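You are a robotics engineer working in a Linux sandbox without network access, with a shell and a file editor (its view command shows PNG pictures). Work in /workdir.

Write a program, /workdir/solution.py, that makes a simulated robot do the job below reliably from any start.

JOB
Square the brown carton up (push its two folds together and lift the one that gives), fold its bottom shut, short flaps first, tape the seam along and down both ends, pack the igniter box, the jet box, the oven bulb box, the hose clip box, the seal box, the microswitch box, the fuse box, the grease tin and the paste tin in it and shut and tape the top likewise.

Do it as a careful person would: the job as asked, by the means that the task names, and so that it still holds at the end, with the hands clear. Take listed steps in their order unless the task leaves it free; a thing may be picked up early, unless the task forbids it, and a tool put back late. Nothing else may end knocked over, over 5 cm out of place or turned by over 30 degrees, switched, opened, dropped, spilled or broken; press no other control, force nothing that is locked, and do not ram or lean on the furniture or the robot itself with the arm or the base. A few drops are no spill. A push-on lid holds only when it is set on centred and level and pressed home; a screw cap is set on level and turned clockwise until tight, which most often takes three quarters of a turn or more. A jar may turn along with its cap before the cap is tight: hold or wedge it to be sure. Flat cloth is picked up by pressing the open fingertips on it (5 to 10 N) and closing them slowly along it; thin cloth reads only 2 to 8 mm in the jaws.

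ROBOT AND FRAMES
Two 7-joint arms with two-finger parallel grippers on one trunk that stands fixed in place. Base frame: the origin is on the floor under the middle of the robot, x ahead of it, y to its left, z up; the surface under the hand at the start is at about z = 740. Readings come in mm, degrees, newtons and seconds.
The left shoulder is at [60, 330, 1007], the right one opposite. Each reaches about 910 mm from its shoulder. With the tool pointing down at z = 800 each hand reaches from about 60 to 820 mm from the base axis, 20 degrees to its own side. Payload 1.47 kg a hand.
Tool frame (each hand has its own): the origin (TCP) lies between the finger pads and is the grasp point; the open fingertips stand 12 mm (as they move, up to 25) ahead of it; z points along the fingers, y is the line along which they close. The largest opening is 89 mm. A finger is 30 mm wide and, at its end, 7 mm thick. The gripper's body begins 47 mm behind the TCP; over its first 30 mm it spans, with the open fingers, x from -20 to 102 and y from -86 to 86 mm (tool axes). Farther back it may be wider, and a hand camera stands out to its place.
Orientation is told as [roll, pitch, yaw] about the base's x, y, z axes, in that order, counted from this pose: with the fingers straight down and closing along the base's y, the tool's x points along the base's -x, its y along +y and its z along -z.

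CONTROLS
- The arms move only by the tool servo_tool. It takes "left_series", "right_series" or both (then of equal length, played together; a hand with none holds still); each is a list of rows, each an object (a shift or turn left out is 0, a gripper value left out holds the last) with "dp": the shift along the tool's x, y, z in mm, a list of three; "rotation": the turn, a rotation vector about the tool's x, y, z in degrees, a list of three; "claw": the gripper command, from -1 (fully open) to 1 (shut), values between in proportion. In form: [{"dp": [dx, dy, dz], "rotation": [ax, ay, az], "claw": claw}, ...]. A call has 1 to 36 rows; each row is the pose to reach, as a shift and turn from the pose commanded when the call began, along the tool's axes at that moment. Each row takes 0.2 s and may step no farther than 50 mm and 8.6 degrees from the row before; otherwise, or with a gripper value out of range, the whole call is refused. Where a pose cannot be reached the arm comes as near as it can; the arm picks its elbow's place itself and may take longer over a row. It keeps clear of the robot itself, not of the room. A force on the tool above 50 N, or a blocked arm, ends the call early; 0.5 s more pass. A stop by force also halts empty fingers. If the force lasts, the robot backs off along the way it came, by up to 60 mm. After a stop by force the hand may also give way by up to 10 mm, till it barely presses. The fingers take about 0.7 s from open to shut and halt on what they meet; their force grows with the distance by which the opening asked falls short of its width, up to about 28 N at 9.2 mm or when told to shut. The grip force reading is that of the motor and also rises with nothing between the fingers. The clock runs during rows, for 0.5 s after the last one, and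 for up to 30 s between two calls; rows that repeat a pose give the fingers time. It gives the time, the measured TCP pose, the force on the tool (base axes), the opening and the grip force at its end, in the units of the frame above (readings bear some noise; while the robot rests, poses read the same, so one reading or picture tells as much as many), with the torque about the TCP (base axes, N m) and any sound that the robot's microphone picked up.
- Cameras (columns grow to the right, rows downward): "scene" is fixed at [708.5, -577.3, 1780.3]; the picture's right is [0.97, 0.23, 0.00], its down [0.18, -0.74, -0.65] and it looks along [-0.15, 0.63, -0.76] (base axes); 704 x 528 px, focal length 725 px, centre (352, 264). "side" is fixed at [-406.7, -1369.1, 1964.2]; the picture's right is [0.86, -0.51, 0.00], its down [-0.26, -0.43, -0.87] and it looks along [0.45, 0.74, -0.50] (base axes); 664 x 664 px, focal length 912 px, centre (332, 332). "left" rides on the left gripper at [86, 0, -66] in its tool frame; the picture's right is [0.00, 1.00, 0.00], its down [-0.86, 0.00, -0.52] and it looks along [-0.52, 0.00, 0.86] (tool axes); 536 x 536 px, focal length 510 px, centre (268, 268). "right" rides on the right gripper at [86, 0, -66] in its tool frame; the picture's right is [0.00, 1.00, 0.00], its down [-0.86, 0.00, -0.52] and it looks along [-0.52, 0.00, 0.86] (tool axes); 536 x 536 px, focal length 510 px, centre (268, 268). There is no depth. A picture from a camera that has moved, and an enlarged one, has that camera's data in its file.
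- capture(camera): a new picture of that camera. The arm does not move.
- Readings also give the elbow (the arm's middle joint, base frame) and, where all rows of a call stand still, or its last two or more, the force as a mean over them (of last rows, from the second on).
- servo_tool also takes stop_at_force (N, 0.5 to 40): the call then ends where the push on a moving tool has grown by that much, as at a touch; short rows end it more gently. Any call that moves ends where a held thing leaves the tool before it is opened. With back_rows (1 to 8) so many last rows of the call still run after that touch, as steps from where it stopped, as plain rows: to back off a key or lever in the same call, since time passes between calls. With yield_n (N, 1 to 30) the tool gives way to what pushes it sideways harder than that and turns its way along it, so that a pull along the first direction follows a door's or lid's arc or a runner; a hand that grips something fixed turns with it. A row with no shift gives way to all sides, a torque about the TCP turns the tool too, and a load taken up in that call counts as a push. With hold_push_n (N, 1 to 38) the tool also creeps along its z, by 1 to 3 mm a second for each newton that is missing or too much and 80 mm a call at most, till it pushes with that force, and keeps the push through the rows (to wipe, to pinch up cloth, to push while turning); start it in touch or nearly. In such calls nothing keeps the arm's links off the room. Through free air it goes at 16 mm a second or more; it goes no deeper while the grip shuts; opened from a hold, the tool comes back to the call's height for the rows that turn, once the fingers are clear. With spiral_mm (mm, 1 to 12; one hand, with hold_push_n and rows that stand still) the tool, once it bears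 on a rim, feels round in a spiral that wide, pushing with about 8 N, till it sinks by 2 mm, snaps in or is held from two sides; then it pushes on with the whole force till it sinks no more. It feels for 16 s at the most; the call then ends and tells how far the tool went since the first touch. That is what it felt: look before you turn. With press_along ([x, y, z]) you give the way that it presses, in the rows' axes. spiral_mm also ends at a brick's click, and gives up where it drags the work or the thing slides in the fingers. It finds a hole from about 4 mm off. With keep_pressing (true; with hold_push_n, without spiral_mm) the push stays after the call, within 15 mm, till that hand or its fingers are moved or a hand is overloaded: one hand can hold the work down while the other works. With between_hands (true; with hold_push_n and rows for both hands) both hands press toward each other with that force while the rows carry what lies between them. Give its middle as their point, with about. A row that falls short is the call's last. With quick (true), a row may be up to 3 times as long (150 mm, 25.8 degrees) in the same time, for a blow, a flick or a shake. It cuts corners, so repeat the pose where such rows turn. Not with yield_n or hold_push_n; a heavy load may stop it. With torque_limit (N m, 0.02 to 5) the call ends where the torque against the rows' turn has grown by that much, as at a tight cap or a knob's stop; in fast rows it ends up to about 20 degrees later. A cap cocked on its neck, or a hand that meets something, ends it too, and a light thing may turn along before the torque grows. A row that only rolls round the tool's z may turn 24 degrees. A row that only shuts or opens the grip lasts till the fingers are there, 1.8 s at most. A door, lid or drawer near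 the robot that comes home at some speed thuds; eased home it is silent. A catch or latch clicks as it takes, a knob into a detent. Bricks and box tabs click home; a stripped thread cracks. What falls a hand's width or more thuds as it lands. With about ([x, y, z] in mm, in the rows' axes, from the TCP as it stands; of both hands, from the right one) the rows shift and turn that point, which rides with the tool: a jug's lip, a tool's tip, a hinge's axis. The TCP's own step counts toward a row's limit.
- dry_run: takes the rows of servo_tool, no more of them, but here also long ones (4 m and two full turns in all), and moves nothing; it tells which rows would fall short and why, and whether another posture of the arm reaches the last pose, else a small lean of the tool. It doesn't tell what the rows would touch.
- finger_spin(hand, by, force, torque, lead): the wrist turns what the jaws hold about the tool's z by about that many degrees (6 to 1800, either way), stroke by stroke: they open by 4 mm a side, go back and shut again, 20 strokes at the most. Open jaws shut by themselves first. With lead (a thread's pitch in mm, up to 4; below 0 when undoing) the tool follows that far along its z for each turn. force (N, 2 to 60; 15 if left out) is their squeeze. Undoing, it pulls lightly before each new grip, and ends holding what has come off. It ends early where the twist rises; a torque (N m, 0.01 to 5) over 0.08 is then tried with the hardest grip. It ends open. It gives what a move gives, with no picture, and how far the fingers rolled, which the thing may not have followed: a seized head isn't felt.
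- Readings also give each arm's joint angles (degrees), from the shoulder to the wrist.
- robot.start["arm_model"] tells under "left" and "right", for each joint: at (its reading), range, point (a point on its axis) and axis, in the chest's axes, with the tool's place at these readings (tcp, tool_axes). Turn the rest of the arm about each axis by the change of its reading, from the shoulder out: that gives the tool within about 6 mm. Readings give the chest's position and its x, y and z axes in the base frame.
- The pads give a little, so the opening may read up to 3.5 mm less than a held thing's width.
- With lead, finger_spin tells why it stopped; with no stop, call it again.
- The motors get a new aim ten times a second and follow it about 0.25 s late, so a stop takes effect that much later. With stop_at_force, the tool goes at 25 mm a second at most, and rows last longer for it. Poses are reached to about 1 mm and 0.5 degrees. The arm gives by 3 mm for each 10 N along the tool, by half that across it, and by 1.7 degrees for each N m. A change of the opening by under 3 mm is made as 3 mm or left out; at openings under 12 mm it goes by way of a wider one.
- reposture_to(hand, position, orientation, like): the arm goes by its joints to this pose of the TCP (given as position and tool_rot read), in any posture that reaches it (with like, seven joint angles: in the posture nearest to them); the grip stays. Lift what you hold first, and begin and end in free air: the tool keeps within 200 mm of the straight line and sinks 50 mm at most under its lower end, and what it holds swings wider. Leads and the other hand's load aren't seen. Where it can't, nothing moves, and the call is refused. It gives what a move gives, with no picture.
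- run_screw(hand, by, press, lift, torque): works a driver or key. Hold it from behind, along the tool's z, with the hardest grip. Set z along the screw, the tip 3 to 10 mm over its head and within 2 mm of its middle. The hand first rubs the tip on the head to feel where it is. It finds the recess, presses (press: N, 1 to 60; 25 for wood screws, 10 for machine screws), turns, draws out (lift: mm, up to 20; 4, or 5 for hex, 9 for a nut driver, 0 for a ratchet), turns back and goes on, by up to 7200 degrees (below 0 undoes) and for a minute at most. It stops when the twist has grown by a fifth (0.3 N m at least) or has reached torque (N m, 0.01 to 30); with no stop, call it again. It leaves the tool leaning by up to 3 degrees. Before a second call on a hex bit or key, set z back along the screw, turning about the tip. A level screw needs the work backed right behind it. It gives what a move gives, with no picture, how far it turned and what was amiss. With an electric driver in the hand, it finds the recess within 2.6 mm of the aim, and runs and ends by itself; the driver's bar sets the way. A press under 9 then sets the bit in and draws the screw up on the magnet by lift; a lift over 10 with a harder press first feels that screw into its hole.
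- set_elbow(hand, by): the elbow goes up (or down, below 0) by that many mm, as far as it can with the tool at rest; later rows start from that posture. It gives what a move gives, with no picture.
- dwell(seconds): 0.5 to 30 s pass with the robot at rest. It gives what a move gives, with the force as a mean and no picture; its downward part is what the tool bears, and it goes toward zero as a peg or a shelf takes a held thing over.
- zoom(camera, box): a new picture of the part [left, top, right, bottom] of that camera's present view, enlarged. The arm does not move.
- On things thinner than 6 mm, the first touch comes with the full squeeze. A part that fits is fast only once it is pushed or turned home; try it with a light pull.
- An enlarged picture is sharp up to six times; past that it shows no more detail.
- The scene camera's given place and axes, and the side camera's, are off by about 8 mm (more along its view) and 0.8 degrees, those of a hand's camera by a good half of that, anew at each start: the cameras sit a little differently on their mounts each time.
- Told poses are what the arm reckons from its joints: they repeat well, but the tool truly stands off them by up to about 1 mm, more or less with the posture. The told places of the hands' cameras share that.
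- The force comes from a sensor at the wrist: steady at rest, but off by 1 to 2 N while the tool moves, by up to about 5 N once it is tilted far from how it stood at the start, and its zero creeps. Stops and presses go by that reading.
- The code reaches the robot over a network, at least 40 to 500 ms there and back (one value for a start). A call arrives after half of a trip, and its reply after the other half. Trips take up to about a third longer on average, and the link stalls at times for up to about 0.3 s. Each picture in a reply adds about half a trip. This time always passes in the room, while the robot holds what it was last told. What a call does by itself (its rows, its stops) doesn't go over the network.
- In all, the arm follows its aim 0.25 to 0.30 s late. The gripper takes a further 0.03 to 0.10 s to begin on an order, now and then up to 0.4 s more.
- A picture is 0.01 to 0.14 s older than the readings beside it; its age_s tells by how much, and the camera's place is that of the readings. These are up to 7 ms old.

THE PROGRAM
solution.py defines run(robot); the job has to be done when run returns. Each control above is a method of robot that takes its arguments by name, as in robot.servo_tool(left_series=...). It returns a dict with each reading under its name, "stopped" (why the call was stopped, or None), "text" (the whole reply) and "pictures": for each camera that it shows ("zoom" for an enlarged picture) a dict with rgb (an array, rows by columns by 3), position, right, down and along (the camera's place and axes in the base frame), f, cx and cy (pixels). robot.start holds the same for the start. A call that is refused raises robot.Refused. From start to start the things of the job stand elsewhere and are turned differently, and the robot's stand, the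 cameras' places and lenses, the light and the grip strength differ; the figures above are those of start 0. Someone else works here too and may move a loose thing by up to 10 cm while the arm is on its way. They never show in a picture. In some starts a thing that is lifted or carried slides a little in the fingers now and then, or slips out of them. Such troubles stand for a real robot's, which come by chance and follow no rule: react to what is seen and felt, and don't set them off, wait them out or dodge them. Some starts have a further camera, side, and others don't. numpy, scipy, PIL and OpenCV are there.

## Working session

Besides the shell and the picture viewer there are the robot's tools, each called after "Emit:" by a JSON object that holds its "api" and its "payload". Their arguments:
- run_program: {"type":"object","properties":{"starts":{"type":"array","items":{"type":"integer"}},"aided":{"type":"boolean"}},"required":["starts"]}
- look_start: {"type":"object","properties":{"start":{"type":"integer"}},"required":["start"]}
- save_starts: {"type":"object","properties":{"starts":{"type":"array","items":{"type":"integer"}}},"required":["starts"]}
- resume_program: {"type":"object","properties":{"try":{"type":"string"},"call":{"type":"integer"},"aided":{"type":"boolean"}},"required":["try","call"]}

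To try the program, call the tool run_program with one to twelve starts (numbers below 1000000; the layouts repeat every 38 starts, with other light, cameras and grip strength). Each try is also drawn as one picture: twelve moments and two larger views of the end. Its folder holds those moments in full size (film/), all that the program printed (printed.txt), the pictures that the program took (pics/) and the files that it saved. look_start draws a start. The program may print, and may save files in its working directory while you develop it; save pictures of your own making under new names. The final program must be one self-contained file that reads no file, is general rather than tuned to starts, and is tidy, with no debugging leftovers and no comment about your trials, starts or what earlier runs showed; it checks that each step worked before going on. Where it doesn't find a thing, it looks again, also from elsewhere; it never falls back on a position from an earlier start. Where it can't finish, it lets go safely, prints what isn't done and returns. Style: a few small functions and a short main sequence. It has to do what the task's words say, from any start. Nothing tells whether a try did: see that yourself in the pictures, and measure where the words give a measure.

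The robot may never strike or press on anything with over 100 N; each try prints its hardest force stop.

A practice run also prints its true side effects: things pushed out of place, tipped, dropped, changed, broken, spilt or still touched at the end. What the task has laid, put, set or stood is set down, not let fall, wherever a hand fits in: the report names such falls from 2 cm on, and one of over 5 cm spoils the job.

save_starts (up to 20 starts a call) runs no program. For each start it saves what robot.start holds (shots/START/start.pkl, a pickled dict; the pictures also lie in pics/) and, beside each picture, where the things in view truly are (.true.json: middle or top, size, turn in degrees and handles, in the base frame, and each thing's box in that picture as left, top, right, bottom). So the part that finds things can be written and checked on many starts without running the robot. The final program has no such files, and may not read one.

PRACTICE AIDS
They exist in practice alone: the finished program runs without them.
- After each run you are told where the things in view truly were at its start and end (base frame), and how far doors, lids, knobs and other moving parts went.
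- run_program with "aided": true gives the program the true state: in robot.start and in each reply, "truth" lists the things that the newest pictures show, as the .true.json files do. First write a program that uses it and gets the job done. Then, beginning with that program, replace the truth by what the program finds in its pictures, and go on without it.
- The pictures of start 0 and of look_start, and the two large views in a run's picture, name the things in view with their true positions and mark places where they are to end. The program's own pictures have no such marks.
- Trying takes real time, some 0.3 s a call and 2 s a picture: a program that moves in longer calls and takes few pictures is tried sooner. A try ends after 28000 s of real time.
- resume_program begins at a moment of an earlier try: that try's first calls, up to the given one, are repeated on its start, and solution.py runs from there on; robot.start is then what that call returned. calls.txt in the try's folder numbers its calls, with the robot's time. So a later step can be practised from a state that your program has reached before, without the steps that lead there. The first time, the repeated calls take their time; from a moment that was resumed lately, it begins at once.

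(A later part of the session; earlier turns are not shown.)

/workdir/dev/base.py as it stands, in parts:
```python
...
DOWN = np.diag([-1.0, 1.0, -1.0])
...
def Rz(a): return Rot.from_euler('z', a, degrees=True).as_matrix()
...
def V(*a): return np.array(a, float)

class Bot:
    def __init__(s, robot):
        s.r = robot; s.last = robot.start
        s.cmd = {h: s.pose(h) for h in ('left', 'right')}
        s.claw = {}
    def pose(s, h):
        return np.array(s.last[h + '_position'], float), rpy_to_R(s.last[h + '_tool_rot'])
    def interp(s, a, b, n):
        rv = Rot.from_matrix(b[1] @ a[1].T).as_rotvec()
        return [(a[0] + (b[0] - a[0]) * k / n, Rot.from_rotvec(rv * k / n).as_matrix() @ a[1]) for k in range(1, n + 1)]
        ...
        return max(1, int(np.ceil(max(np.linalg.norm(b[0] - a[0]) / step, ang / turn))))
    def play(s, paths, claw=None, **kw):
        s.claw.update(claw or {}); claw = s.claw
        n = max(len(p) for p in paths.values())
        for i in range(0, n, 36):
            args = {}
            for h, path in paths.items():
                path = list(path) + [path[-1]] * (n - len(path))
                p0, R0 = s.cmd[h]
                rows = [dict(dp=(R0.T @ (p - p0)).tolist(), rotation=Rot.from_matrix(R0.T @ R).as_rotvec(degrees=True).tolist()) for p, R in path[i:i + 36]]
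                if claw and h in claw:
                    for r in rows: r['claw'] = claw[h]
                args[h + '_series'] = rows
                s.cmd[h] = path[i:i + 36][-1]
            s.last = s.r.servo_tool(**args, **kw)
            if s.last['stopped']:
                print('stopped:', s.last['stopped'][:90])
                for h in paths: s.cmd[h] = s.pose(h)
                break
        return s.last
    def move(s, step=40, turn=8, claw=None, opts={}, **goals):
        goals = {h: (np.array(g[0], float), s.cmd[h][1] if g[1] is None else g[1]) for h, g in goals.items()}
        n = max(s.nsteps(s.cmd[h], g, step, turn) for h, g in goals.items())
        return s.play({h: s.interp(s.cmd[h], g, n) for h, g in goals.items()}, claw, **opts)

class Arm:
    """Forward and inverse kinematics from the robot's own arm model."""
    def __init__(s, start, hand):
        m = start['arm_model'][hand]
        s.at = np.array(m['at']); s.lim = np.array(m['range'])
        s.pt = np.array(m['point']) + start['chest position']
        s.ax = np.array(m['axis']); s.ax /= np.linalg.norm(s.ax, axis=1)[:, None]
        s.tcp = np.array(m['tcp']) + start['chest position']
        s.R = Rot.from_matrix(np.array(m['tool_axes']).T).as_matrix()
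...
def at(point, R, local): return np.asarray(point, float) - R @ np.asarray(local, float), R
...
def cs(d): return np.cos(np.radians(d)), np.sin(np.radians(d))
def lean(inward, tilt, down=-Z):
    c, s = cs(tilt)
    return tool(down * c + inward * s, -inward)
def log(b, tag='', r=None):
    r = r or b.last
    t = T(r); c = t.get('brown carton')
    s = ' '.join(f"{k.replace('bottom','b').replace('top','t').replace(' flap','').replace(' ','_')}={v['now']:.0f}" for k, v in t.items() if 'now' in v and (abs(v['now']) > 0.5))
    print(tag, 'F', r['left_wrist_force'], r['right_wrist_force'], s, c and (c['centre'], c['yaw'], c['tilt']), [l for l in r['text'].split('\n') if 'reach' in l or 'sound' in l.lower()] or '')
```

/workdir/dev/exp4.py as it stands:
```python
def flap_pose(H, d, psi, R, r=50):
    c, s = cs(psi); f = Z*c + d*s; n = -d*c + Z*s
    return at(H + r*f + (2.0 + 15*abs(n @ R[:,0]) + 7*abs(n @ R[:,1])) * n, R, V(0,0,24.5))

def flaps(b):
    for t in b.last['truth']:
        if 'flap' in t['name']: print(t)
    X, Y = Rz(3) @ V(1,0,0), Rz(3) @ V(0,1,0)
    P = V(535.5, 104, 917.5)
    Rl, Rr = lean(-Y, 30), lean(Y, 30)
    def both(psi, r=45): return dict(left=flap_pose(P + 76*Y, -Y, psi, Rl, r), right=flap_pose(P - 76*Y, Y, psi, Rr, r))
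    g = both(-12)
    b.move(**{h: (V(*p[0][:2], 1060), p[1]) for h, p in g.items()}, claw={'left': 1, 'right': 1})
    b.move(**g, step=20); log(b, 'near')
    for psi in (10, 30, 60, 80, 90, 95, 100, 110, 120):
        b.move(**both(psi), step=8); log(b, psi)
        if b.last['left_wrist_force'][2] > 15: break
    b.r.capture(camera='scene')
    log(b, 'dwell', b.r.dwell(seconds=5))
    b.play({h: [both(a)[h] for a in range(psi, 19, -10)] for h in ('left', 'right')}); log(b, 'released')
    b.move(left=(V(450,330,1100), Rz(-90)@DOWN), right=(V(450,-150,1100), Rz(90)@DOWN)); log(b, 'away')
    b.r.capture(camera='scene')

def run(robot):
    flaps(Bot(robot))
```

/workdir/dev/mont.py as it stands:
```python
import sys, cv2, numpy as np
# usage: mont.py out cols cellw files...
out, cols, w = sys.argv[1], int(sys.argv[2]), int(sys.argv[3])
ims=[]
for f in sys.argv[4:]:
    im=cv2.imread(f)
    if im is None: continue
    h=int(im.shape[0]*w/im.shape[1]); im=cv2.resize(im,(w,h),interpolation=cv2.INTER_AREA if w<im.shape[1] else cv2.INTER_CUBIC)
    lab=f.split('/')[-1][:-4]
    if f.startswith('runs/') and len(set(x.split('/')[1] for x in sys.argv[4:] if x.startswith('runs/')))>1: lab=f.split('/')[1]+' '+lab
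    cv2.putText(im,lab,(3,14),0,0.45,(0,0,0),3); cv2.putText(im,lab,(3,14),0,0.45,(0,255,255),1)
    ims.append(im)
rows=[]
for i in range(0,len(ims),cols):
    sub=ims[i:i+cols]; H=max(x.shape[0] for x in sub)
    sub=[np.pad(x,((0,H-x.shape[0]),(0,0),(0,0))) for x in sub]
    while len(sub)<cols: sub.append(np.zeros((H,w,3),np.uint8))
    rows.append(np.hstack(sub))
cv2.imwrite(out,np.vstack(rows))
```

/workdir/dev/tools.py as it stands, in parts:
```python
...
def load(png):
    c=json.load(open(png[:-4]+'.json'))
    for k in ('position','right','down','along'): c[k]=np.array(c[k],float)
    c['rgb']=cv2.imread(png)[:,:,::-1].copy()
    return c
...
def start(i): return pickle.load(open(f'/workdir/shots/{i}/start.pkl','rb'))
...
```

```bash
cd /workdir; head -c 1800 runs/014_start0/printed.txt; cat > dev/exp3.py <<'EOF'
def flap_pose(H, d, psi, R, r=50):
    c, s = cs(psi); f = Z*c + d*s; n = -d*c + Z*s
    return at(H + r*f + 2*n, R, V(15*np.sign(-n @ R[:,0]) * min(1, abs(n @ R[:,0])*5), 0, 24.5))

def flaps(b):
    X, Y = V(1,0,0), V(0,1,0)
    P = V(543, 106, 916.5)
    Rl, Rr = lean(-X, 0), lean(X, 0)
    def both(psi):
        r = np.interp(psi, [0, 40, 90, 130, 160], [55, 50, 40, 50, 55])
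        return dict(left=flap_pose(P + 110*X, -X, psi, Rl, r), right=flap_pose(P - 110*X, X, psi, Rr, r))
    g = both(-12)
    b.move(left=(V(600,300,1100), Rz(-180)@DOWN), right=(V(400,-100,1100), DOWN @ Rz(1)))
    b.move(**{h: (V(*p[0][:2], 1060), p[1]) for h, p in g.items()}, claw={'left': 1, 'right': 1})
    b.move(**g, step=20); log(b, 'near')
    b.play({h: [both(a)[h] for a in range(-10, 111, 5)] for h in ('left', 'right')}); log(b, 110)
    for psi in (120, 130, 135, 140, 145, 150, 155):
        b.move(**both(psi), step=8); log(b, psi)
        if np.linalg.norm(b.last['left_wrist_force']) > 15: break
    b.r.capture(camera='scene')
    log(b, 'dwell', b.r.dwell(seconds=5))
    b.play({h: [both(a)[h] for a in range(psi, 49, -10)] for h in ('left', 'right')}); log(b, 'released')
    b.move(left=(V(450,330,1100), Rz(-90)@DOWN), right=(V(450,-150,1100), Rz(90)@DOWN)); log(b, 'away')
    b.r.capture(camera='scene')

def run(robot):
    flaps(Bot(robot))
EOF
cat dev/base.py dev/exp3.py > solution.py
```

```text
{'name': 'brown carton front bottom flap', 'centre': [535.0, 180.0, 955.0], 'handles': [[571.0, 181.0, 985.0]], 'moves': 'turns', 'axis': [1.0, 0.05, 0.0], 'pivot': [535.0, 181.0, 917.0], 'now': 1.0, 'shut_open': [90.0, 0.0]}
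{'name': 'brown carton back bottom flap', 'centre': [536.0, 27.0, 955.0], 'handles': [[501.0, 26.0, 985.0]], 'moves': 'turns', 'axis': [-1.0, -0.05, 0.0], 'pivot': [536.0, 27.0, 917.0], 'now': 0.3, 'shut_open': [90.0, 0.0]}
{'name': 'brown carton right bottom flap', 'centre': [460.0, 99.0, 925.0], 'handles': [[488.0, 123.0, 935.0]], 'moves': 'turns', 'axis': [-0.01, 1.0, 0.0], 'pivot': [424.0, 99.0, 913.0], 'now': 71.3, 'shut_open': [90.0, 0.0]}
{'name': 'brown carton left bottom flap', 'centre': [610.0, 109.0, 923.0], 'handles': [[582.0, 85.0, 931.0]], 'moves': 'turns', 'axis': [0.01, -1.0, 0.0], 'pivot': [647.0, 109.0, 913.0], 'now': 75.1, 'shut_open': [90.0, 0.0]}
near F [-0.4, 1.4, -1.0] [0.2, -0.2, -0.3] front_b=1 back_wall=92 right_b=71 left_b=75 ([535.0, 181.0, 866.0], -177.0, 90) 
10 F [-0.8, 5.7, -2.1] [0.3, -4.8, -0.4] front_b=8 back_b=8 back_wall=90 right_b=72 left_b=75 ([536.0, 182.0, 870.0], -179.0, 90) 
30 F [-3.0, 29.5, -1.9] [2.1, -28.4, 1.4] front_b=9 back_b=8 back_wall=90 right_b=72 left_b=75 ([540.0, 181.0, 868.0], -177.0, 90) 
stopped: stopped in row 4 (right hand): the force on the tool passed its limit at 58 N (the reading
60 F [-0.5, 4.3, 0.1] [-0.4, -3.0, 1.2] front_b=9 back_b=8 back_wall=90 right_b=72 left_b=75 ([545.0, 181.0, 866.0], -176.0, 90) 
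stopped: stopped in row 7 (right hand): the force on the tool passed its limit at 59 N (the reading
80 F [-0.9, 4.3, 0.5] [-0.5, -3.4, 1.4] front_b=8 back_b=8 back_wall=90 right_b=72 left_b=75 ([549.0, 180.0, 866.0], -176.0, 90) 
stopped: stopped in row 7 (right hand): the force o
```

Emit:
{"api": "resume_program", "payload": {"try": "011_start0", "call": 26, "aided": true}}

```text
start 0: the program ran to its end; ended at 135 s after 11 calls; force stops 1, the hardest at 52 N; side effects: none; picture: runs/015_start0/film.png
truly, at the start (base frame, mm): brown carton middle [531.0, 194.0, 742.0], turned -84.0 degrees; igniter box middle [415.0, 498.0, 758.0], turned 102.0 degrees; brown carton inside top [486.0, 189.0, 818.0], turned -84.0 degrees; jet box middle [410.0, 366.0, 754.0], turned -19.0 degrees; oven bulb box middle [585.0, 366.0, 757.0], turned 128.0 degrees; hose clip box middle [502.0, 397.0, 756.0], turned 27.0 degrees; seal box middle [772.0, 372.0, 753.0], turned -25.0 degrees; microswitch box middle [759.0, 484.0, 755.0], turned 145.0 degrees; fuse box middle [678.0, 444.0, 752.0], turned 139.0 degrees; grease tin middle [735.0, 207.0, 756.0], turned 112.0 degrees; paste tin middle [697.0, 341.0, 756.0], turned 111.0 degrees; brown carton back bottom flap middle [458.0, 35.0, 751.0], turned to 0.0 degrees (shut 90.0, open 0.0); brown carton right bottom flap middle [466.0, 1.0, 744.0], turned to -0.0 degrees (shut 90.0, open 0.0); brown carton back wall middle [547.0, 45.0, 751.0], turned to 178.0 degrees (shut 90.0, open 0.0); brown carton right wall middle [550.0, 10.0, 744.0], turned to 2.0 degrees (shut 90.0, open 0.0); brown carton back top flap middle [635.0, 54.0, 751.0], turned to 0.0 degrees (shut 90.0, open 0.0)
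truly, at the end (base frame, mm): brown carton middle [516.0, 181.0, 866.0], turned 180.0 degrees; igniter box middle [415.0, 498.0, 758.0], turned 102.0 degrees; brown carton inside top [516.0, 104.0, 911.0], turned 180.0 degrees; jet box middle [410.0, 366.0, 754.0], turned -19.0 degrees; oven bulb box middle [585.0, 366.0, 757.0], turned 128.0 degrees; hose clip box middle [502.0, 397.0, 756.0], turned 27.0 degrees; seal box middle [772.0, 372.0, 753.0], turned -25.0 degrees; microswitch box middle [759.0, 484.0, 755.0], turned 145.0 degrees; fuse box middle [678.0, 444.0, 752.0], turned 139.0 degrees; grease tin middle [735.0, 207.0, 756.0], turned 112.0 degrees; paste tin middle [697.0, 341.0, 756.0], turned 111.0 degrees; brown carton front bottom flap middle [516.0, 181.0, 955.0], turned to 0.2 degrees (shut 90.0, open 0.0); brown carton back bottom flap middle [521.0, 28.0, 955.0], turned to 1.4 degrees (shut 90.0, open 0.0); brown carton right bottom flap middle [407.0, 104.0, 951.0], turned to 0.1 degrees (shut 90.0, open 0.0); brown carton left bottom flap middle [626.0, 104.0, 951.0], turned to 6.1 degrees (shut 90.0, open 0.0); brown carton back wall middle [521.0, 27.0, 866.0], turned to 87.9 degrees (shut 90.0, open 0.0)
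truly, parts that move: brown carton back bottom flap turns from 90 (shut) to 0 (open) degrees: 0 at the start, 0 to 2.5 on the way, 1.4 at the end; brown carton right bottom flap turns from 90 (shut) to 0 (open) degrees: -0 at the start, -0 to 0.1 on the way, 0.1 at the end; brown carton back wall turns from 90 (shut) to 0 (open) degrees: 178 at the start, 87.9 to 178 on the way, 87.9 at the end; brown carton right wall turns from 90 (shut) to 0 (open) degrees: 2 at the start, 2 to 92.1 on the way, 92.1 at the end; brown carton back top flap turns from 90 (shut) to 0 (open) degrees: 0 at the start, 0 to 0 on the way, 0 at the end; brown carton front bottom flap turns from 90 (shut) to 0 (open) degrees: -0 at the start, -0 to 0.2 on the way, 0.2 at the end; brown carton left bottom flap turns from 90 (shut) to 0 (open) degrees: 0.1 at the start, -0 to 15.9 on the way, 6.1 at the end; brown carton left wall turns from 90 (shut) to 0 (open) degrees: 90.3 at the start, 90.3 to 90.3 on the way, 90.3 at the end
near F [0.1, 0.2, 10.9] [0.1, 0.2, -0.3] left_wall=90 ([543.0, 183.0, 867.0], -180.0, 90) 
stopped: stopped in row 18 (left hand): the force on the tool passed its limit at 52 N (the reading
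110 F [1.6, 0.7, 3.4] [0.2, 0.0, -0.4] back_b=1 left_b=16 back_wall=90 ([528.0, 183.0, 866.0], -180.0, 90) 
120 F [0.0, 3.3, 10.7] [-0.1, -1.1, 1.4] back_b=1 left_b=16 back_wall=90 ([528.0, 181.0, 866.0], 180.0, 90) ['right hand out of reach, approached as far as the arm can: row 1 (row 1: joint 7 at its end (1 is at the shoulder); short by 7.0 mm and 0.0 degrees)']
130 F [-4.4, 4.5, 22.9] [2.0, -3.2, 11.7] back_b=2 left_b=14 back_wall=90 ([528.0, 181.0, 866.0], 180.0, 90) 
dwell F [-3.6, 4.5, 22.7] [1.9, -3.3, 11.4] back_b=2 left_b=14 back_wall=90 ([528.0, 180.0, 866.0], 180.0, 90) 
released F [0.2, 0.0, 0.4] [0.1, 0.3, -0.4] left_b=6 back_b=1 right_wall=92 ([516.0, 181.0, 866.0], 180.0, 90) 
away F [0.5, -0.1, 0.1] [0.0, 0.0, -0.2] back_b=1 left_b=6 back_wall=88 ([516.0, 181.0, 866.0], 180.0, 90)
```

View /workdir/runs/015_start0/film.png

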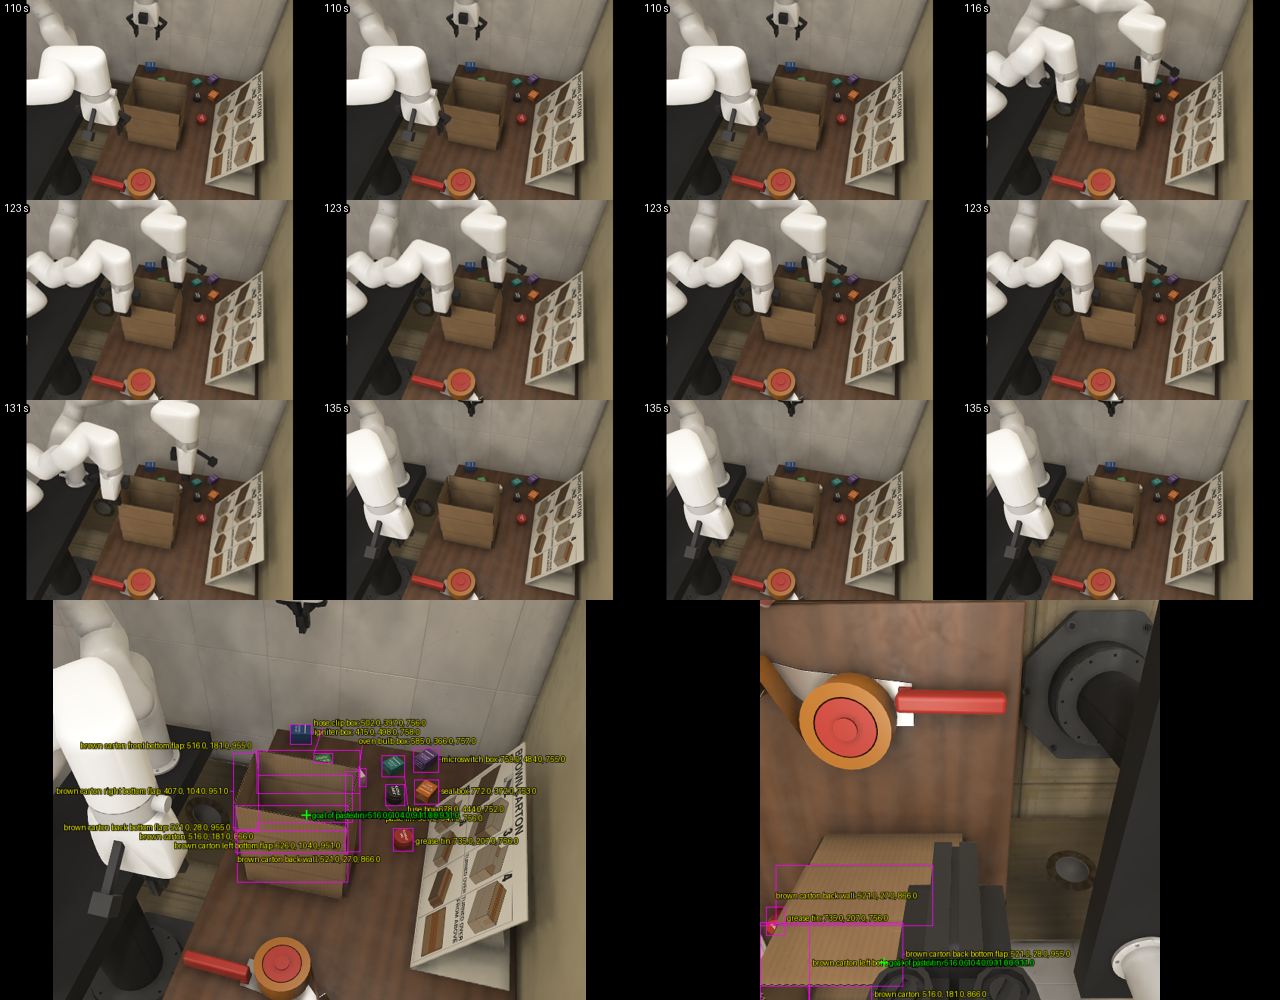

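```bash
cd /workdir; ls runs/015_start0/film; cat runs/015_start0/calls.txt | tail -12; python - <<'EOF'
from PIL import Image
import glob
fs=sorted(glob.glob('runs/015_start0/film/*'))
ims=[Image.open(f) for f in fs]
print([i.size for i in ims])
out=Image.new('RGB',(1400,600))
for k,i in enumerate((3,4)):
    im=ims[i]; w,h=im.size
    out.paste(im.crop((int(w*.25),int(h*.1),int(w*.8),int(h*.75))).resize((700,600)),(700*k,0))
out.save('v/a.png')
EOF
```

```text
00_110s.png
01_110s.png
02_110s.png
03_116s.png
04_123s.png
05_123s.png
06_123s.png
07_123s.png
08_131s.png
09_135s.png
10_135s.png
11_135s.png
26 109.9 s capture
27 113.2 s servo_tool
28 114.8 s servo_tool
29 116.4 s servo_tool
30 120.7 s servo_tool
31 121.6 s servo_tool
32 122.7 s servo_tool
33 122.9 s capture
34 128.7 s dwell
35 131.3 s servo_tool
36 134.4 s servo_tool
37 134.6 s capture
[(640, 400), (640, 400), (640, 400), (640, 400), (640, 400), (640, 400), (640, 400), (640, 400), (640, 400), (640, 400), (640, 400), (640, 400)]
```

View /workdir/v/a.png

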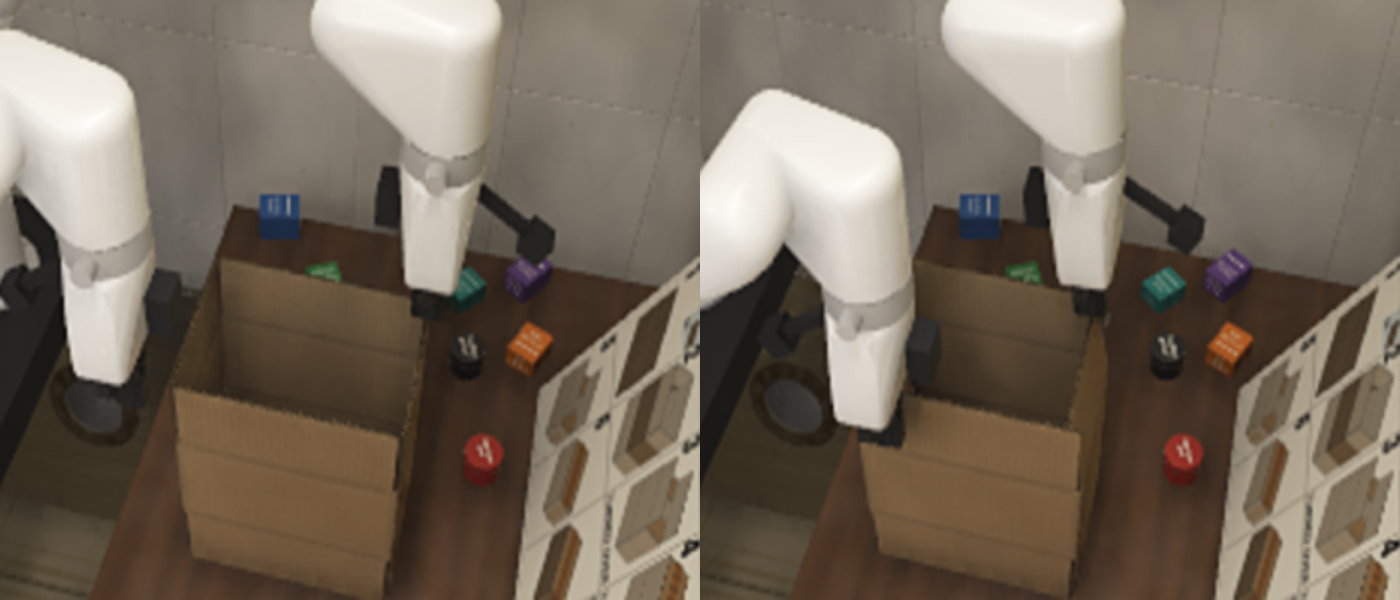

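```bash
cd /workdir; python - <<'EOF'
s=open('dev/base.py').read()
old=s[s.index("    def interp(s, a, b, n):"):s.index("    def play(s, paths")]
new='''    def split(s, h, pose):
        """Position, swing away from straight down, and twist counted inside the wrist's range."""
        p, R = pose
        axis = np.cross(-Z, R[:, 2])
        swing = axis / max(np.linalg.norm(axis), 1e-9) * np.arccos(np.clip(-R[2, 2], -1, 1))
        M = Rot.from_rotvec(-swing).as_matrix() @ R @ DOWN.T
        w = p - 247 * R[:, 2] - SHOULDER[h]
        end = np.degrees(np.arctan2(w[1], w[0])) + 5
        return np.r_[p, np.degrees(swing), (np.degrees(np.arctan2(M[1, 0], M[0, 0])) - end) % 360 + end - 360]
    def ends(s, h, a, b):
        u, v = s.split(h, a), s.split(h, b)
        if Rot.from_matrix(b[1] @ a[1].T).magnitude() < 0.3: v[6] += 360 * round((u[6] - v[6]) / 360)
        return u, v
    def interp(s, h, a, b, n):
        u, v = s.ends(h, a, b)
        return [(x[:3], Rot.from_rotvec(x[3:6], degrees=True).as_matrix() @ Rz(x[6]) @ DOWN) for x in np.linspace(u, v, n + 1)[1:]]
    def nsteps(s, h, a, b, step, turn):
        u, v = s.ends(h, a, b); d = v - u
        return max(1, int(np.ceil(max(np.linalg.norm(d[:3]) / step, (np.linalg.norm(d[3:6]) + abs(d[6])) / turn))))
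'''
s=s.replace(old,new)
s=s.replace("n = max(s.nsteps(s.cmd[h], g, step, turn)","n = max(s.nsteps(h, s.cmd[h], g, step, turn)").replace("s.interp(s.cmd[h], g, n)","s.interp(h, s.cmd[h], g, n)")
s=s.replace("class Bot:","SHOULDER = {'left': V(60, 330, 1007), 'right': V(60, -330, 1007)}\nclass Bot:")
s=s.replace("""    print(tag, 'F', r['left_wrist_force']""","""    for h in ('left', 'right'):
        e = b.pose(h)[0] - b.cmd[h][0]; a = np.degrees(Rot.from_matrix(b.pose(h)[1] @ b.cmd[h][1].T).magnitude())
        if np.linalg.norm(e) > 4 or a > 3: s += f' ERR-{h[0]}{np.round(e)}/{a:.0f}'
    print(tag, 'F', r['left_wrist_force']""")
s=s.replace("[l for l in r['text'].split('\\n') if 'reach' in l or 'sound' in l.lower()] or ''","[l[-110:] for l in r['text'].split('\\n') if 'reach' in l or 'sound' in l.lower()] or ''")
open('dev/base.py','w').write(s)
EOF
sed -i "s/    b.move(\*\*g, step=20); log(b, 'near')/    log(b, 'above'); print(g['left'][0]); b.move(**g, step=20); log(b, 'near'); print(b.last['text'])/" dev/exp3.py
cat dev/base.py dev/exp3.py > solution.py
```

```text
(no output)
```

Emit:
{"api": "resume_program", "payload": {"try": "011_start0", "call": 26, "aided": true}}

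```text
start 0: the program ran to its end; ended at 151 s after 16 calls; force stops 0; side effects: none; picture: runs/016_start0/film.png
truly, at the start (base frame, mm): brown carton middle [531.0, 194.0, 742.0], turned -84.0 degrees; igniter box middle [415.0, 498.0, 758.0], turned 102.0 degrees; brown carton inside top [486.0, 189.0, 818.0], turned -84.0 degrees; jet box middle [410.0, 366.0, 754.0], turned -19.0 degrees; oven bulb box middle [585.0, 366.0, 757.0], turned 128.0 degrees; hose clip box middle [502.0, 397.0, 756.0], turned 27.0 degrees; seal box middle [772.0, 372.0, 753.0], turned -25.0 degrees; microswitch box middle [759.0, 484.0, 755.0], turned 145.0 degrees; fuse box middle [678.0, 444.0, 752.0], turned 139.0 degrees; grease tin middle [735.0, 207.0, 756.0], turned 112.0 degrees; paste tin middle [697.0, 341.0, 756.0], turned 111.0 degrees; brown carton back bottom flap middle [458.0, 35.0, 751.0], turned to 0.0 degrees (shut 90.0, open 0.0); brown carton right bottom flap middle [466.0, 1.0, 744.0], turned to -0.0 degrees (shut 90.0, open 0.0); brown carton back wall middle [547.0, 45.0, 751.0], turned to 178.0 degrees (shut 90.0, open 0.0); brown carton right wall middle [550.0, 10.0, 744.0], turned to 2.0 degrees (shut 90.0, open 0.0); brown carton back top flap middle [635.0, 54.0, 751.0], turned to 0.0 degrees (shut 90.0, open 0.0)
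truly, at the end (base frame, mm): brown carton middle [497.0, 182.0, 866.0], turned -156.0 degrees; igniter box middle [415.0, 498.0, 758.0], turned 102.0 degrees; brown carton inside top [528.0, 111.0, 911.0], turned -156.0 degrees; jet box middle [410.0, 366.0, 754.0], turned -19.0 degrees; oven bulb box middle [585.0, 366.0, 757.0], turned 128.0 degrees; hose clip box middle [502.0, 397.0, 756.0], turned 27.0 degrees; seal box middle [772.0, 372.0, 753.0], turned -25.0 degrees; microswitch box middle [759.0, 484.0, 755.0], turned 145.0 degrees; fuse box middle [678.0, 444.0, 752.0], turned 139.0 degrees; grease tin middle [735.0, 207.0, 756.0], turned 112.0 degrees; paste tin middle [697.0, 341.0, 756.0], turned 111.0 degrees; brown carton front bottom flap middle [497.0, 182.0, 955.0], turned to -1.3 degrees (shut 90.0, open 0.0); brown carton back bottom flap middle [553.0, 37.0, 955.0], turned to -1.3 degrees (shut 90.0, open 0.0); brown carton right bottom flap middle [458.0, 79.0, 915.0], turned to 87.7 degrees (shut 90.0, open 0.0); brown carton left bottom flap middle [592.0, 141.0, 914.0], turned to 89.2 degrees (shut 90.0, open 0.0); brown carton right wall middle [422.0, 65.0, 866.0], turned to 87.4 degrees (shut 90.0, open 0.0)
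truly, parts that move: brown carton back bottom flap turns from 90 (shut) to 0 (open) degrees: 0 at the start, -1.3 to 0 on the way, -1.3 at the end; brown carton right bottom flap turns from 90 (shut) to 0 (open) degrees: -0 at the start, -0 to 146.7 on the way, 87.7 at the end; brown carton back wall turns from 90 (shut) to 0 (open) degrees: 178 at the start, 89.7 to 178 on the way, 90.3 at the end; brown carton right wall turns from 90 (shut) to 0 (open) degrees: 2 at the start, 2 to 90.3 on the way, 87.4 at the end; brown carton back top flap turns from 90 (shut) to 0 (open) degrees: 0 at the start, 0 to 0 on the way, 0 at the end; brown carton front bottom flap turns from 90 (shut) to 0 (open) degrees: -0 at the start, -1.3 to -0 on the way, -1.3 at the end; brown carton left bottom flap turns from 90 (shut) to 0 (open) degrees: 0.1 at the start, 0.1 to 148.9 on the way, 89.2 at the end; brown carton left wall turns from 90 (shut) to 0 (open) degrees: 90.3 at the start, 89.2 to 90.3 on the way, 89.2 at the end
4, 0.01]
left_grip_width: 0.0
left_grasp_force: 22.4
left_joint angles: [11.1, 39.7, 14.4, 57.1, -9.2, 84.1, 23.2]
left_elbow: [279.9, 273.9, 1200.2]
right_position: [404.3, 106.1, 995.0]
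right_tool_rot: [-0.1, -0.1, 0.2]
right_wrist_force: [0.0, 0.3, -0.1]
right_torque: [-0.03, -0.01, 0.0]
right_grip_width: 0.0
right_grasp_force: 22.5
right_joint angles: [45.8, 15.8, 6.9, 92.4, -2.1, 71.9, -127.1]
right_elbow: [146.0, -232.1, 1275.1]
left joints allow a turn about the tool's z of: [210.0, -140.0]
right joints allow a turn about the tool's z of: [310.0, -50.0]
chest position: [-0.1, -0.0, 1007.0]
chest axes: [[1.0, 0.0, 0.0], [0.0, 1.0, 0.0], [0.0, 0.0, 1.0]]
110 F [11.0, 1.1, 3.7] [-11.4, -0.6, 4.0] right_b=102 left_b=103 left_wall=90 right_wall=90 ERR-l[-2. 14.  3.]/1 ERR-r[-4.  3.  3.]/1 ([539.0, 186.0, 866.0], -180.0, 90) 
120 F [10.0, 0.4, 4.1] [-9.8, -1.5, 4.1] right_b=112 left_b=113 left_wall=90 right_wall=90 ERR-l[-2. 14.  4.]/1 ERR-r[-3.  3.  3.]/2 ([539.0, 185.0, 866.0], -180.0, 90) 
130 F [5.8, 0.0, 3.6] [-5.9, 0.0, 3.7] right_b=121 left_b=122 left_wall=90 right_wall=90 ERR-l[-4. 12.  4.]/0 ([539.0, 184.0, 866.0], -180.0, 90) 
135 F [2.1, 0.1, 4.1] [-2.0, 1.4, 2.7] right_b=125 left_b=127 left_wall=90 right_wall=90 ERR-l[-6. 12.  3.]/0 ([539.0, 183.0, 866.0], -180.0, 90) 
140 F [-0.3, -0.1, 3.7] [0.6, 0.2, 2.8] right_b=128 left_b=132 left_wall=90 right_wall=90 ERR-l[-7. 11.  3.]/0 ERR-r[ 3. -0.  3.]/1 ([539.0, 183.0, 866.0], -180.0, 90) 
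145 F [-1.1, 0.0, 3.5] [2.6, 1.0, 1.3] right_b=134 left_b=137 left_wall=90 right_wall=90 back_wall=90 ERR-l[-7. 11.  2.]/0 ([539.0, 183.0, 866.0], -180.0, 90) 
150 F [-1.1, 0.0, 3.5] [2.4, -0.2, 1.3] right_b=141 left_b=143 left_wall=90 right_wall=90 back_wall=90 ERR-l[-7. 11.  2.]/0 ([539.0, 183.0, 866.0], -180.0, 90) 
155 F [-1.5, 0.5, 3.0] [3.1, 0.0, 0.2] right_b=147 left_b=148 right_wall=90 left_wall=90 back_wall=90 ERR-l[-7. 11.  2.]/0 ([539.0, 183.0, 866.0], -180.0, 90) 
dwell F [-1.7, -0.9, 2.4] [2.1, 0.4, 0.3] right_b=146 left_b=149 left_wall=90 right_wall=90 back_wall=90 ERR-l[-7. 11.  2.]/0 ([539.0, 183.0, 866.0], -180.0, 90) 
released F [0.2, 0.3, 0.3] [0.0, 0.1, -0.6] right_b=88 left_b=89 left_wall=89 right_wall=89 ERR-l[-6. 12.  0.]/0 ([540.0, 184.0, 866.0], -180.0, 90) 
stopped: stopped in row 27 (left hand): the arm was blocked; the commanded pose is now the measured
away F [0.1, -0.3, 0.5] [0.0, -0.3, 0.2] front_b=-1 back_b=-1 right_b=88 left_b=89 right_wall=87 ([497.0, 182.0, 866.0], -156.0, 90)
```

```bash
cd /workdir
tail -4 runs/016_start0/calls.txt; python - <<'EOF'
s=open('dev/exp4.py').read()
s=s.replace("""    for t in b.last['truth']:
        if 'flap' in t['name']: print(t)
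    X, Y = Rz(3) @ V(1,0,0), Rz(3) @ V(0,1,0)
    P = V(535.5, 104, 917.5)
""","""    b.move(**{h: (V(*b.cmd[h][0][:2], 1060), None) for h in b.cmd})
    b.move(left=(V(600,300,1100), None), right=(V(450,-100,1100), None))
    X, Y = V(1,0,0), V(0,1,0)
    P = V(540, 107, 917)
""").replace("76*Y","77*Y").replace("> 15: break","> 15 or b.last['stopped']: break")
s=s.replace("    b.move(left=(V(450,330,1100)","    b.move(**{h: (V(*b.cmd[h][0][:2], 1060), None) for h in b.cmd})\n    b.move(left=(V(450,330,1100)")
open('dev/exp4.py','w').write(s)
EOF
cat dev/base.py dev/exp4.py > solution.py
```

```text
39 141.5 s dwell
40 144.4 s servo_tool
41 150.3 s servo_tool
42 150.5 s capture
```

Emit:
{"api": "resume_program", "payload": {"try": "016_start0", "call": 40, "aided": true}}

```text
start 0: the program ran to its end; ended at 169 s after 10 calls; force stops 0; side effects: none; picture: runs/017_start0/film.png
truly, at the start (base frame, mm): brown carton middle [531.0, 194.0, 742.0], turned -84.0 degrees; igniter box middle [415.0, 498.0, 758.0], turned 102.0 degrees; brown carton inside top [486.0, 189.0, 818.0], turned -84.0 degrees; jet box middle [410.0, 366.0, 754.0], turned -19.0 degrees; oven bulb box middle [585.0, 366.0, 757.0], turned 128.0 degrees; hose clip box middle [502.0, 397.0, 756.0], turned 27.0 degrees; seal box middle [772.0, 372.0, 753.0], turned -25.0 degrees; microswitch box middle [759.0, 484.0, 755.0], turned 145.0 degrees; fuse box middle [678.0, 444.0, 752.0], turned 139.0 degrees; grease tin middle [735.0, 207.0, 756.0], turned 112.0 degrees; paste tin middle [697.0, 341.0, 756.0], turned 111.0 degrees; brown carton back bottom flap middle [458.0, 35.0, 751.0], turned to 0.0 degrees (shut 90.0, open 0.0); brown carton right bottom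 flap middle [466.0, 1.0, 744.0], turned to -0.0 degrees (shut 90.0, open 0.0); brown carton back wall middle [547.0, 45.0, 751.0], turned to 178.0 degrees (shut 90.0, open 0.0); brown carton right wall middle [550.0, 10.0, 744.0], turned to 2.0 degrees (shut 90.0, open 0.0); brown carton back top flap middle [635.0, 54.0, 751.0], turned to 0.0 degrees (shut 90.0, open 0.0)
truly, at the end (base frame, mm): brown carton middle [540.0, 184.0, 866.0], turned -180.0 degrees; igniter box middle [415.0, 498.0, 758.0], turned 102.0 degrees; brown carton inside top [540.0, 108.0, 911.0], turned -180.0 degrees; jet box middle [410.0, 366.0, 754.0], turned -19.0 degrees; oven bulb box middle [585.0, 366.0, 757.0], turned 128.0 degrees; hose clip box middle [502.0, 397.0, 756.0], turned 27.0 degrees; seal box middle [772.0, 372.0, 753.0], turned -25.0 degrees; microswitch box middle [759.0, 484.0, 755.0], turned 145.0 degrees; fuse box middle [678.0, 444.0, 752.0], turned 139.0 degrees; grease tin middle [735.0, 207.0, 756.0], turned 112.0 degrees; paste tin middle [697.0, 341.0, 756.0], turned 111.0 degrees; brown carton front bottom flap middle [540.0, 184.0, 955.0], turned to -0.0 degrees (shut 90.0, open 0.0); brown carton back bottom flap middle [538.0, 31.0, 955.0], turned to 0.0 degrees (shut 90.0, open 0.0); brown carton right bottom flap middle [465.0, 107.0, 915.0], turned to 87.8 degrees (shut 90.0, open 0.0); brown carton left bottom flap middle [613.0, 108.0, 914.0], turned to 89.2 degrees (shut 90.0, open 0.0); brown carton back wall middle [538.0, 31.0, 866.0], turned to 90.8 degrees (shut 90.0, open 0.0)
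truly, parts that move: brown carton back bottom flap turns from 90 (shut) to 0 (open) degrees: 0 at the start, 0 to 0 on the way, 0 at the end; brown carton right bottom flap turns from 90 (shut) to 0 (open) degrees: -0 at the start, -0 to 146.7 on the way, 87.8 at the end; brown carton back wall turns from 90 (shut) to 0 (open) degrees: 178 at the start, 89.7 to 178 on the way, 90.8 at the end; brown carton right wall turns from 90 (shut) to 0 (open) degrees: 2 at the start, 2 to 90.3 on the way, 89.2 at the end; brown carton back top flap turns from 90 (shut) to 0 (open) degrees: 0 at the start, 0 to 0 on the way, 0 at the end; brown carton front bottom flap turns from 90 (shut) to 0 (open) degrees: -0 at the start, -0 to -0 on the way, -0 at the end; brown carton left bottom flap turns from 90 (shut) to 0 (open) degrees: 0.1 at the start, 0.1 to 148.9 on the way, 89.2 at the end; brown carton left wall turns from 90 (shut) to 0 (open) degrees: 90.3 at the start, 89.2 to 90.3 on the way, 89.2 at the end
stopped: stopped in row 30 (left hand): the arm was blocked (forearm on something outside); the com
stopped: stopped in row 5 (left hand): the arm was blocked (forearm on something outside); the comm
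near F [-0.5, 1.3, -0.9] [0.1, 0.1, -0.4] left_b=89 right_b=88 back_wall=91 ([540.0, 184.0, 866.0], -180.0, 90) 
stopped: stopped in row 4 (left hand): the arm was blocked (forearm on something outside); the comm
10 F [-0.7, 0.4, -1.0] [0.3, 0.0, -0.5] right_b=88 left_b=89 back_wall=91 ([540.0, 184.0, 866.0], -180.0, 90) 
dwell F [-0.4, 0.9, -1.1] [0.2, 0.0, -0.5] right_b=88 left_b=89 back_wall=91 right_wall=89 ([540.0, 184.0, 866.0], -180.0, 90) 
released F [-0.7, 0.4, -1.0] [0.3, 0.0, -0.5] right_b=88 left_b=89 back_wall=91 ([540.0, 184.0, 866.0], -180.0, 90) 
stopped: stopped in row 3 (left hand): the arm was blocked; the commanded pose is now the measured 
away F [-0.8, 1.0, -1.2] [0.1, 0.2, -0.7] right_b=88 left_b=89 back_wall=91 right_wall=89 ([540.0, 184.0, 866.0], -180.0, 90)
```

```bash
cd /workdir; python dev/mont.py v/a.png 2 640 runs/017_start0/film/04* runs/017_start0/film/11*; ls runs/017_start0/pics runs/017_start0/film; python - <<'EOF'
import pickle
s=pickle.load(open('shots/0/start.pkl','rb'))
import numpy as np
for h in ('left','right'):
    m=s['arm_model'][h]
    print(h); 
    for k in m: print(k, np.round(m[k],2).tolist())
EOF
```

```text
runs/017_start0/film:
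00_110s.png
01_118s.png
02_118s.png
03_129s.png
04_136s.png
05_144s.png
06_144s.png
07_155s.png
08_160s.png
09_168s.png
10_168s.png
11_169s.png

runs/017_start0/pics:
063_scene.json
063_scene.png
067_scene.json
067_scene.png
left
at [-57.33, -16.84, 34.68, 120.23, 9.64, 73.85, 153.39]
range [[-175.0, 175.0], [-116.0, 118.0], [-175.0, 175.0], [-3.0, 181.0], [-175.0, 175.0], [-95.0, 178.0], [-175.0, 175.0]]
point [[60.0, 330.0, 0.0], [60.0, 330.0, 0.0], [14.2, 258.5, 280.4], [61.6, 277.2, 292.9], [380.8, 422.0, 271.8], [380.8, 422.0, 271.8], [448.9, 456.3, 174.9]]
axis [[0.0, 0.0, -1.0], [-0.84, 0.54, 0.0], [0.16, 0.24, -0.96], [-0.4, 0.9, 0.16], [-0.86, -0.43, 0.28], [-0.45, 0.89, 0.0], [-0.0, -0.0, 1.0]]Traceback (most recent call last):
  File "<stdin>", line 7, in <module>
    return _wrapfunc(a, 'round', decimals=decimals, out=out)
    return _wrapit(obj, method, *args, **kwds)
    result = getattr(arr, method)(*args, **kwds)
numpy._core._exceptions._UFuncOutputCastingError: Cannot cast ufunc 'multiply' output from dtype('float64') to dtype('bool') with casting rule 'same_kind'
```

View /workdir/start0/pics/000_side.png

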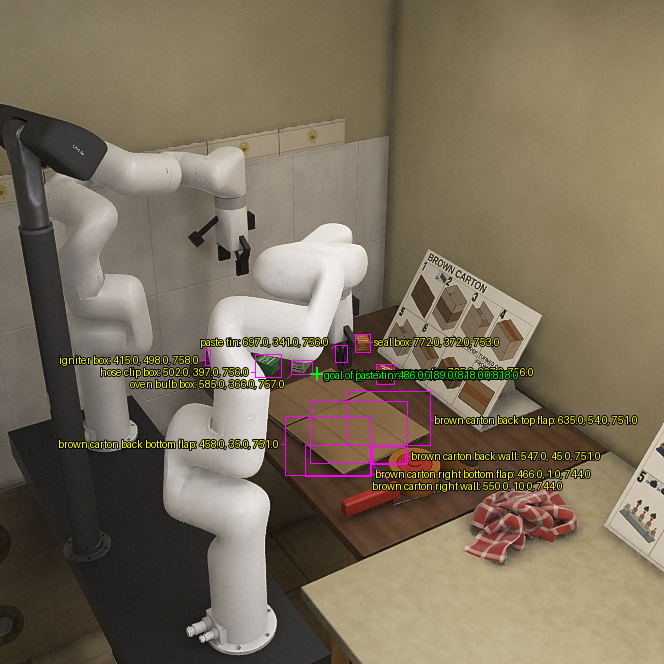

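View /workdir/v/a.png

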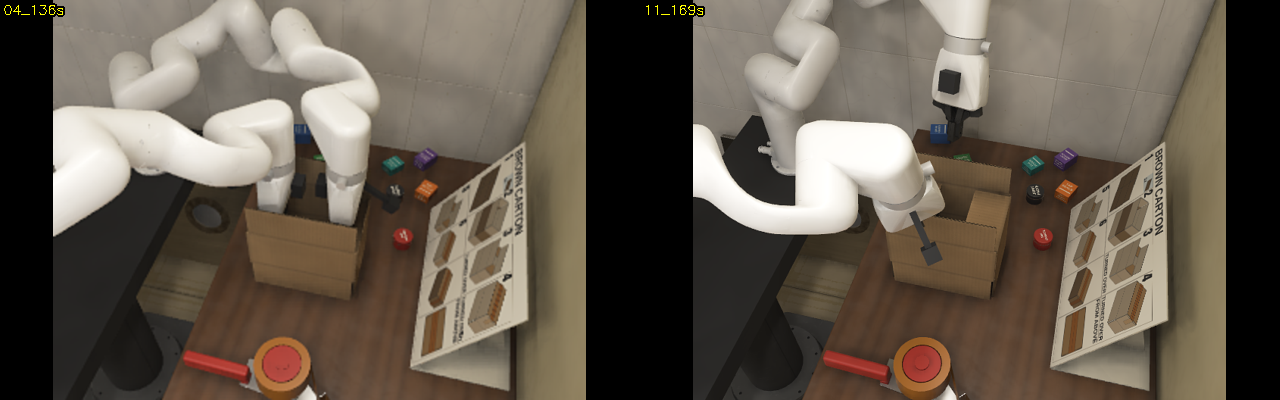

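```bash
cd /workdir; python - <<'EOF'
s=open('dev/base.py').read()
s=s.replace("""    print(tag, 'F', r['left_wrist_force']""","""    if r['left_elbow'][1] > 400 or r['right_elbow'][1] < -450: s += f" ELB{r['left_elbow']}{r['right_elbow']}"
    print(tag, 'F', r['left_wrist_force']""")
s=s.replace("class Arm:","""    def elbows(s):
        for h in s.cmd:
            before = s.last[h + '_elbow']
            try: s.last = s.r.set_elbow(hand=h, by=200); print('elbow', h, before, s.last[h + '_elbow'], s.last[h + '_joint angles'], s.last['stopped'])
            except s.r.Refused as e: print('elbow', h, before, e)

class Arm:""").replace("\n\n    def elbows","\n    def elbows")
open('dev/base.py','w').write(s)
s=open('dev/exp4.py').read()
s=s.replace("""    b.move(left=(V(600,300,1100), None), right=(V(450,-100,1100), None))
""","""    log(b, 'up'); b.move(left=(V(600,200,1080), None), right=(V(450,-50,1080), None)); log(b, 'apart'); b.elbows()
""")
open('dev/exp4.py','w').write(s)
EOF
cat dev/base.py dev/exp4.py > solution.py
```

```text
(no output)
```

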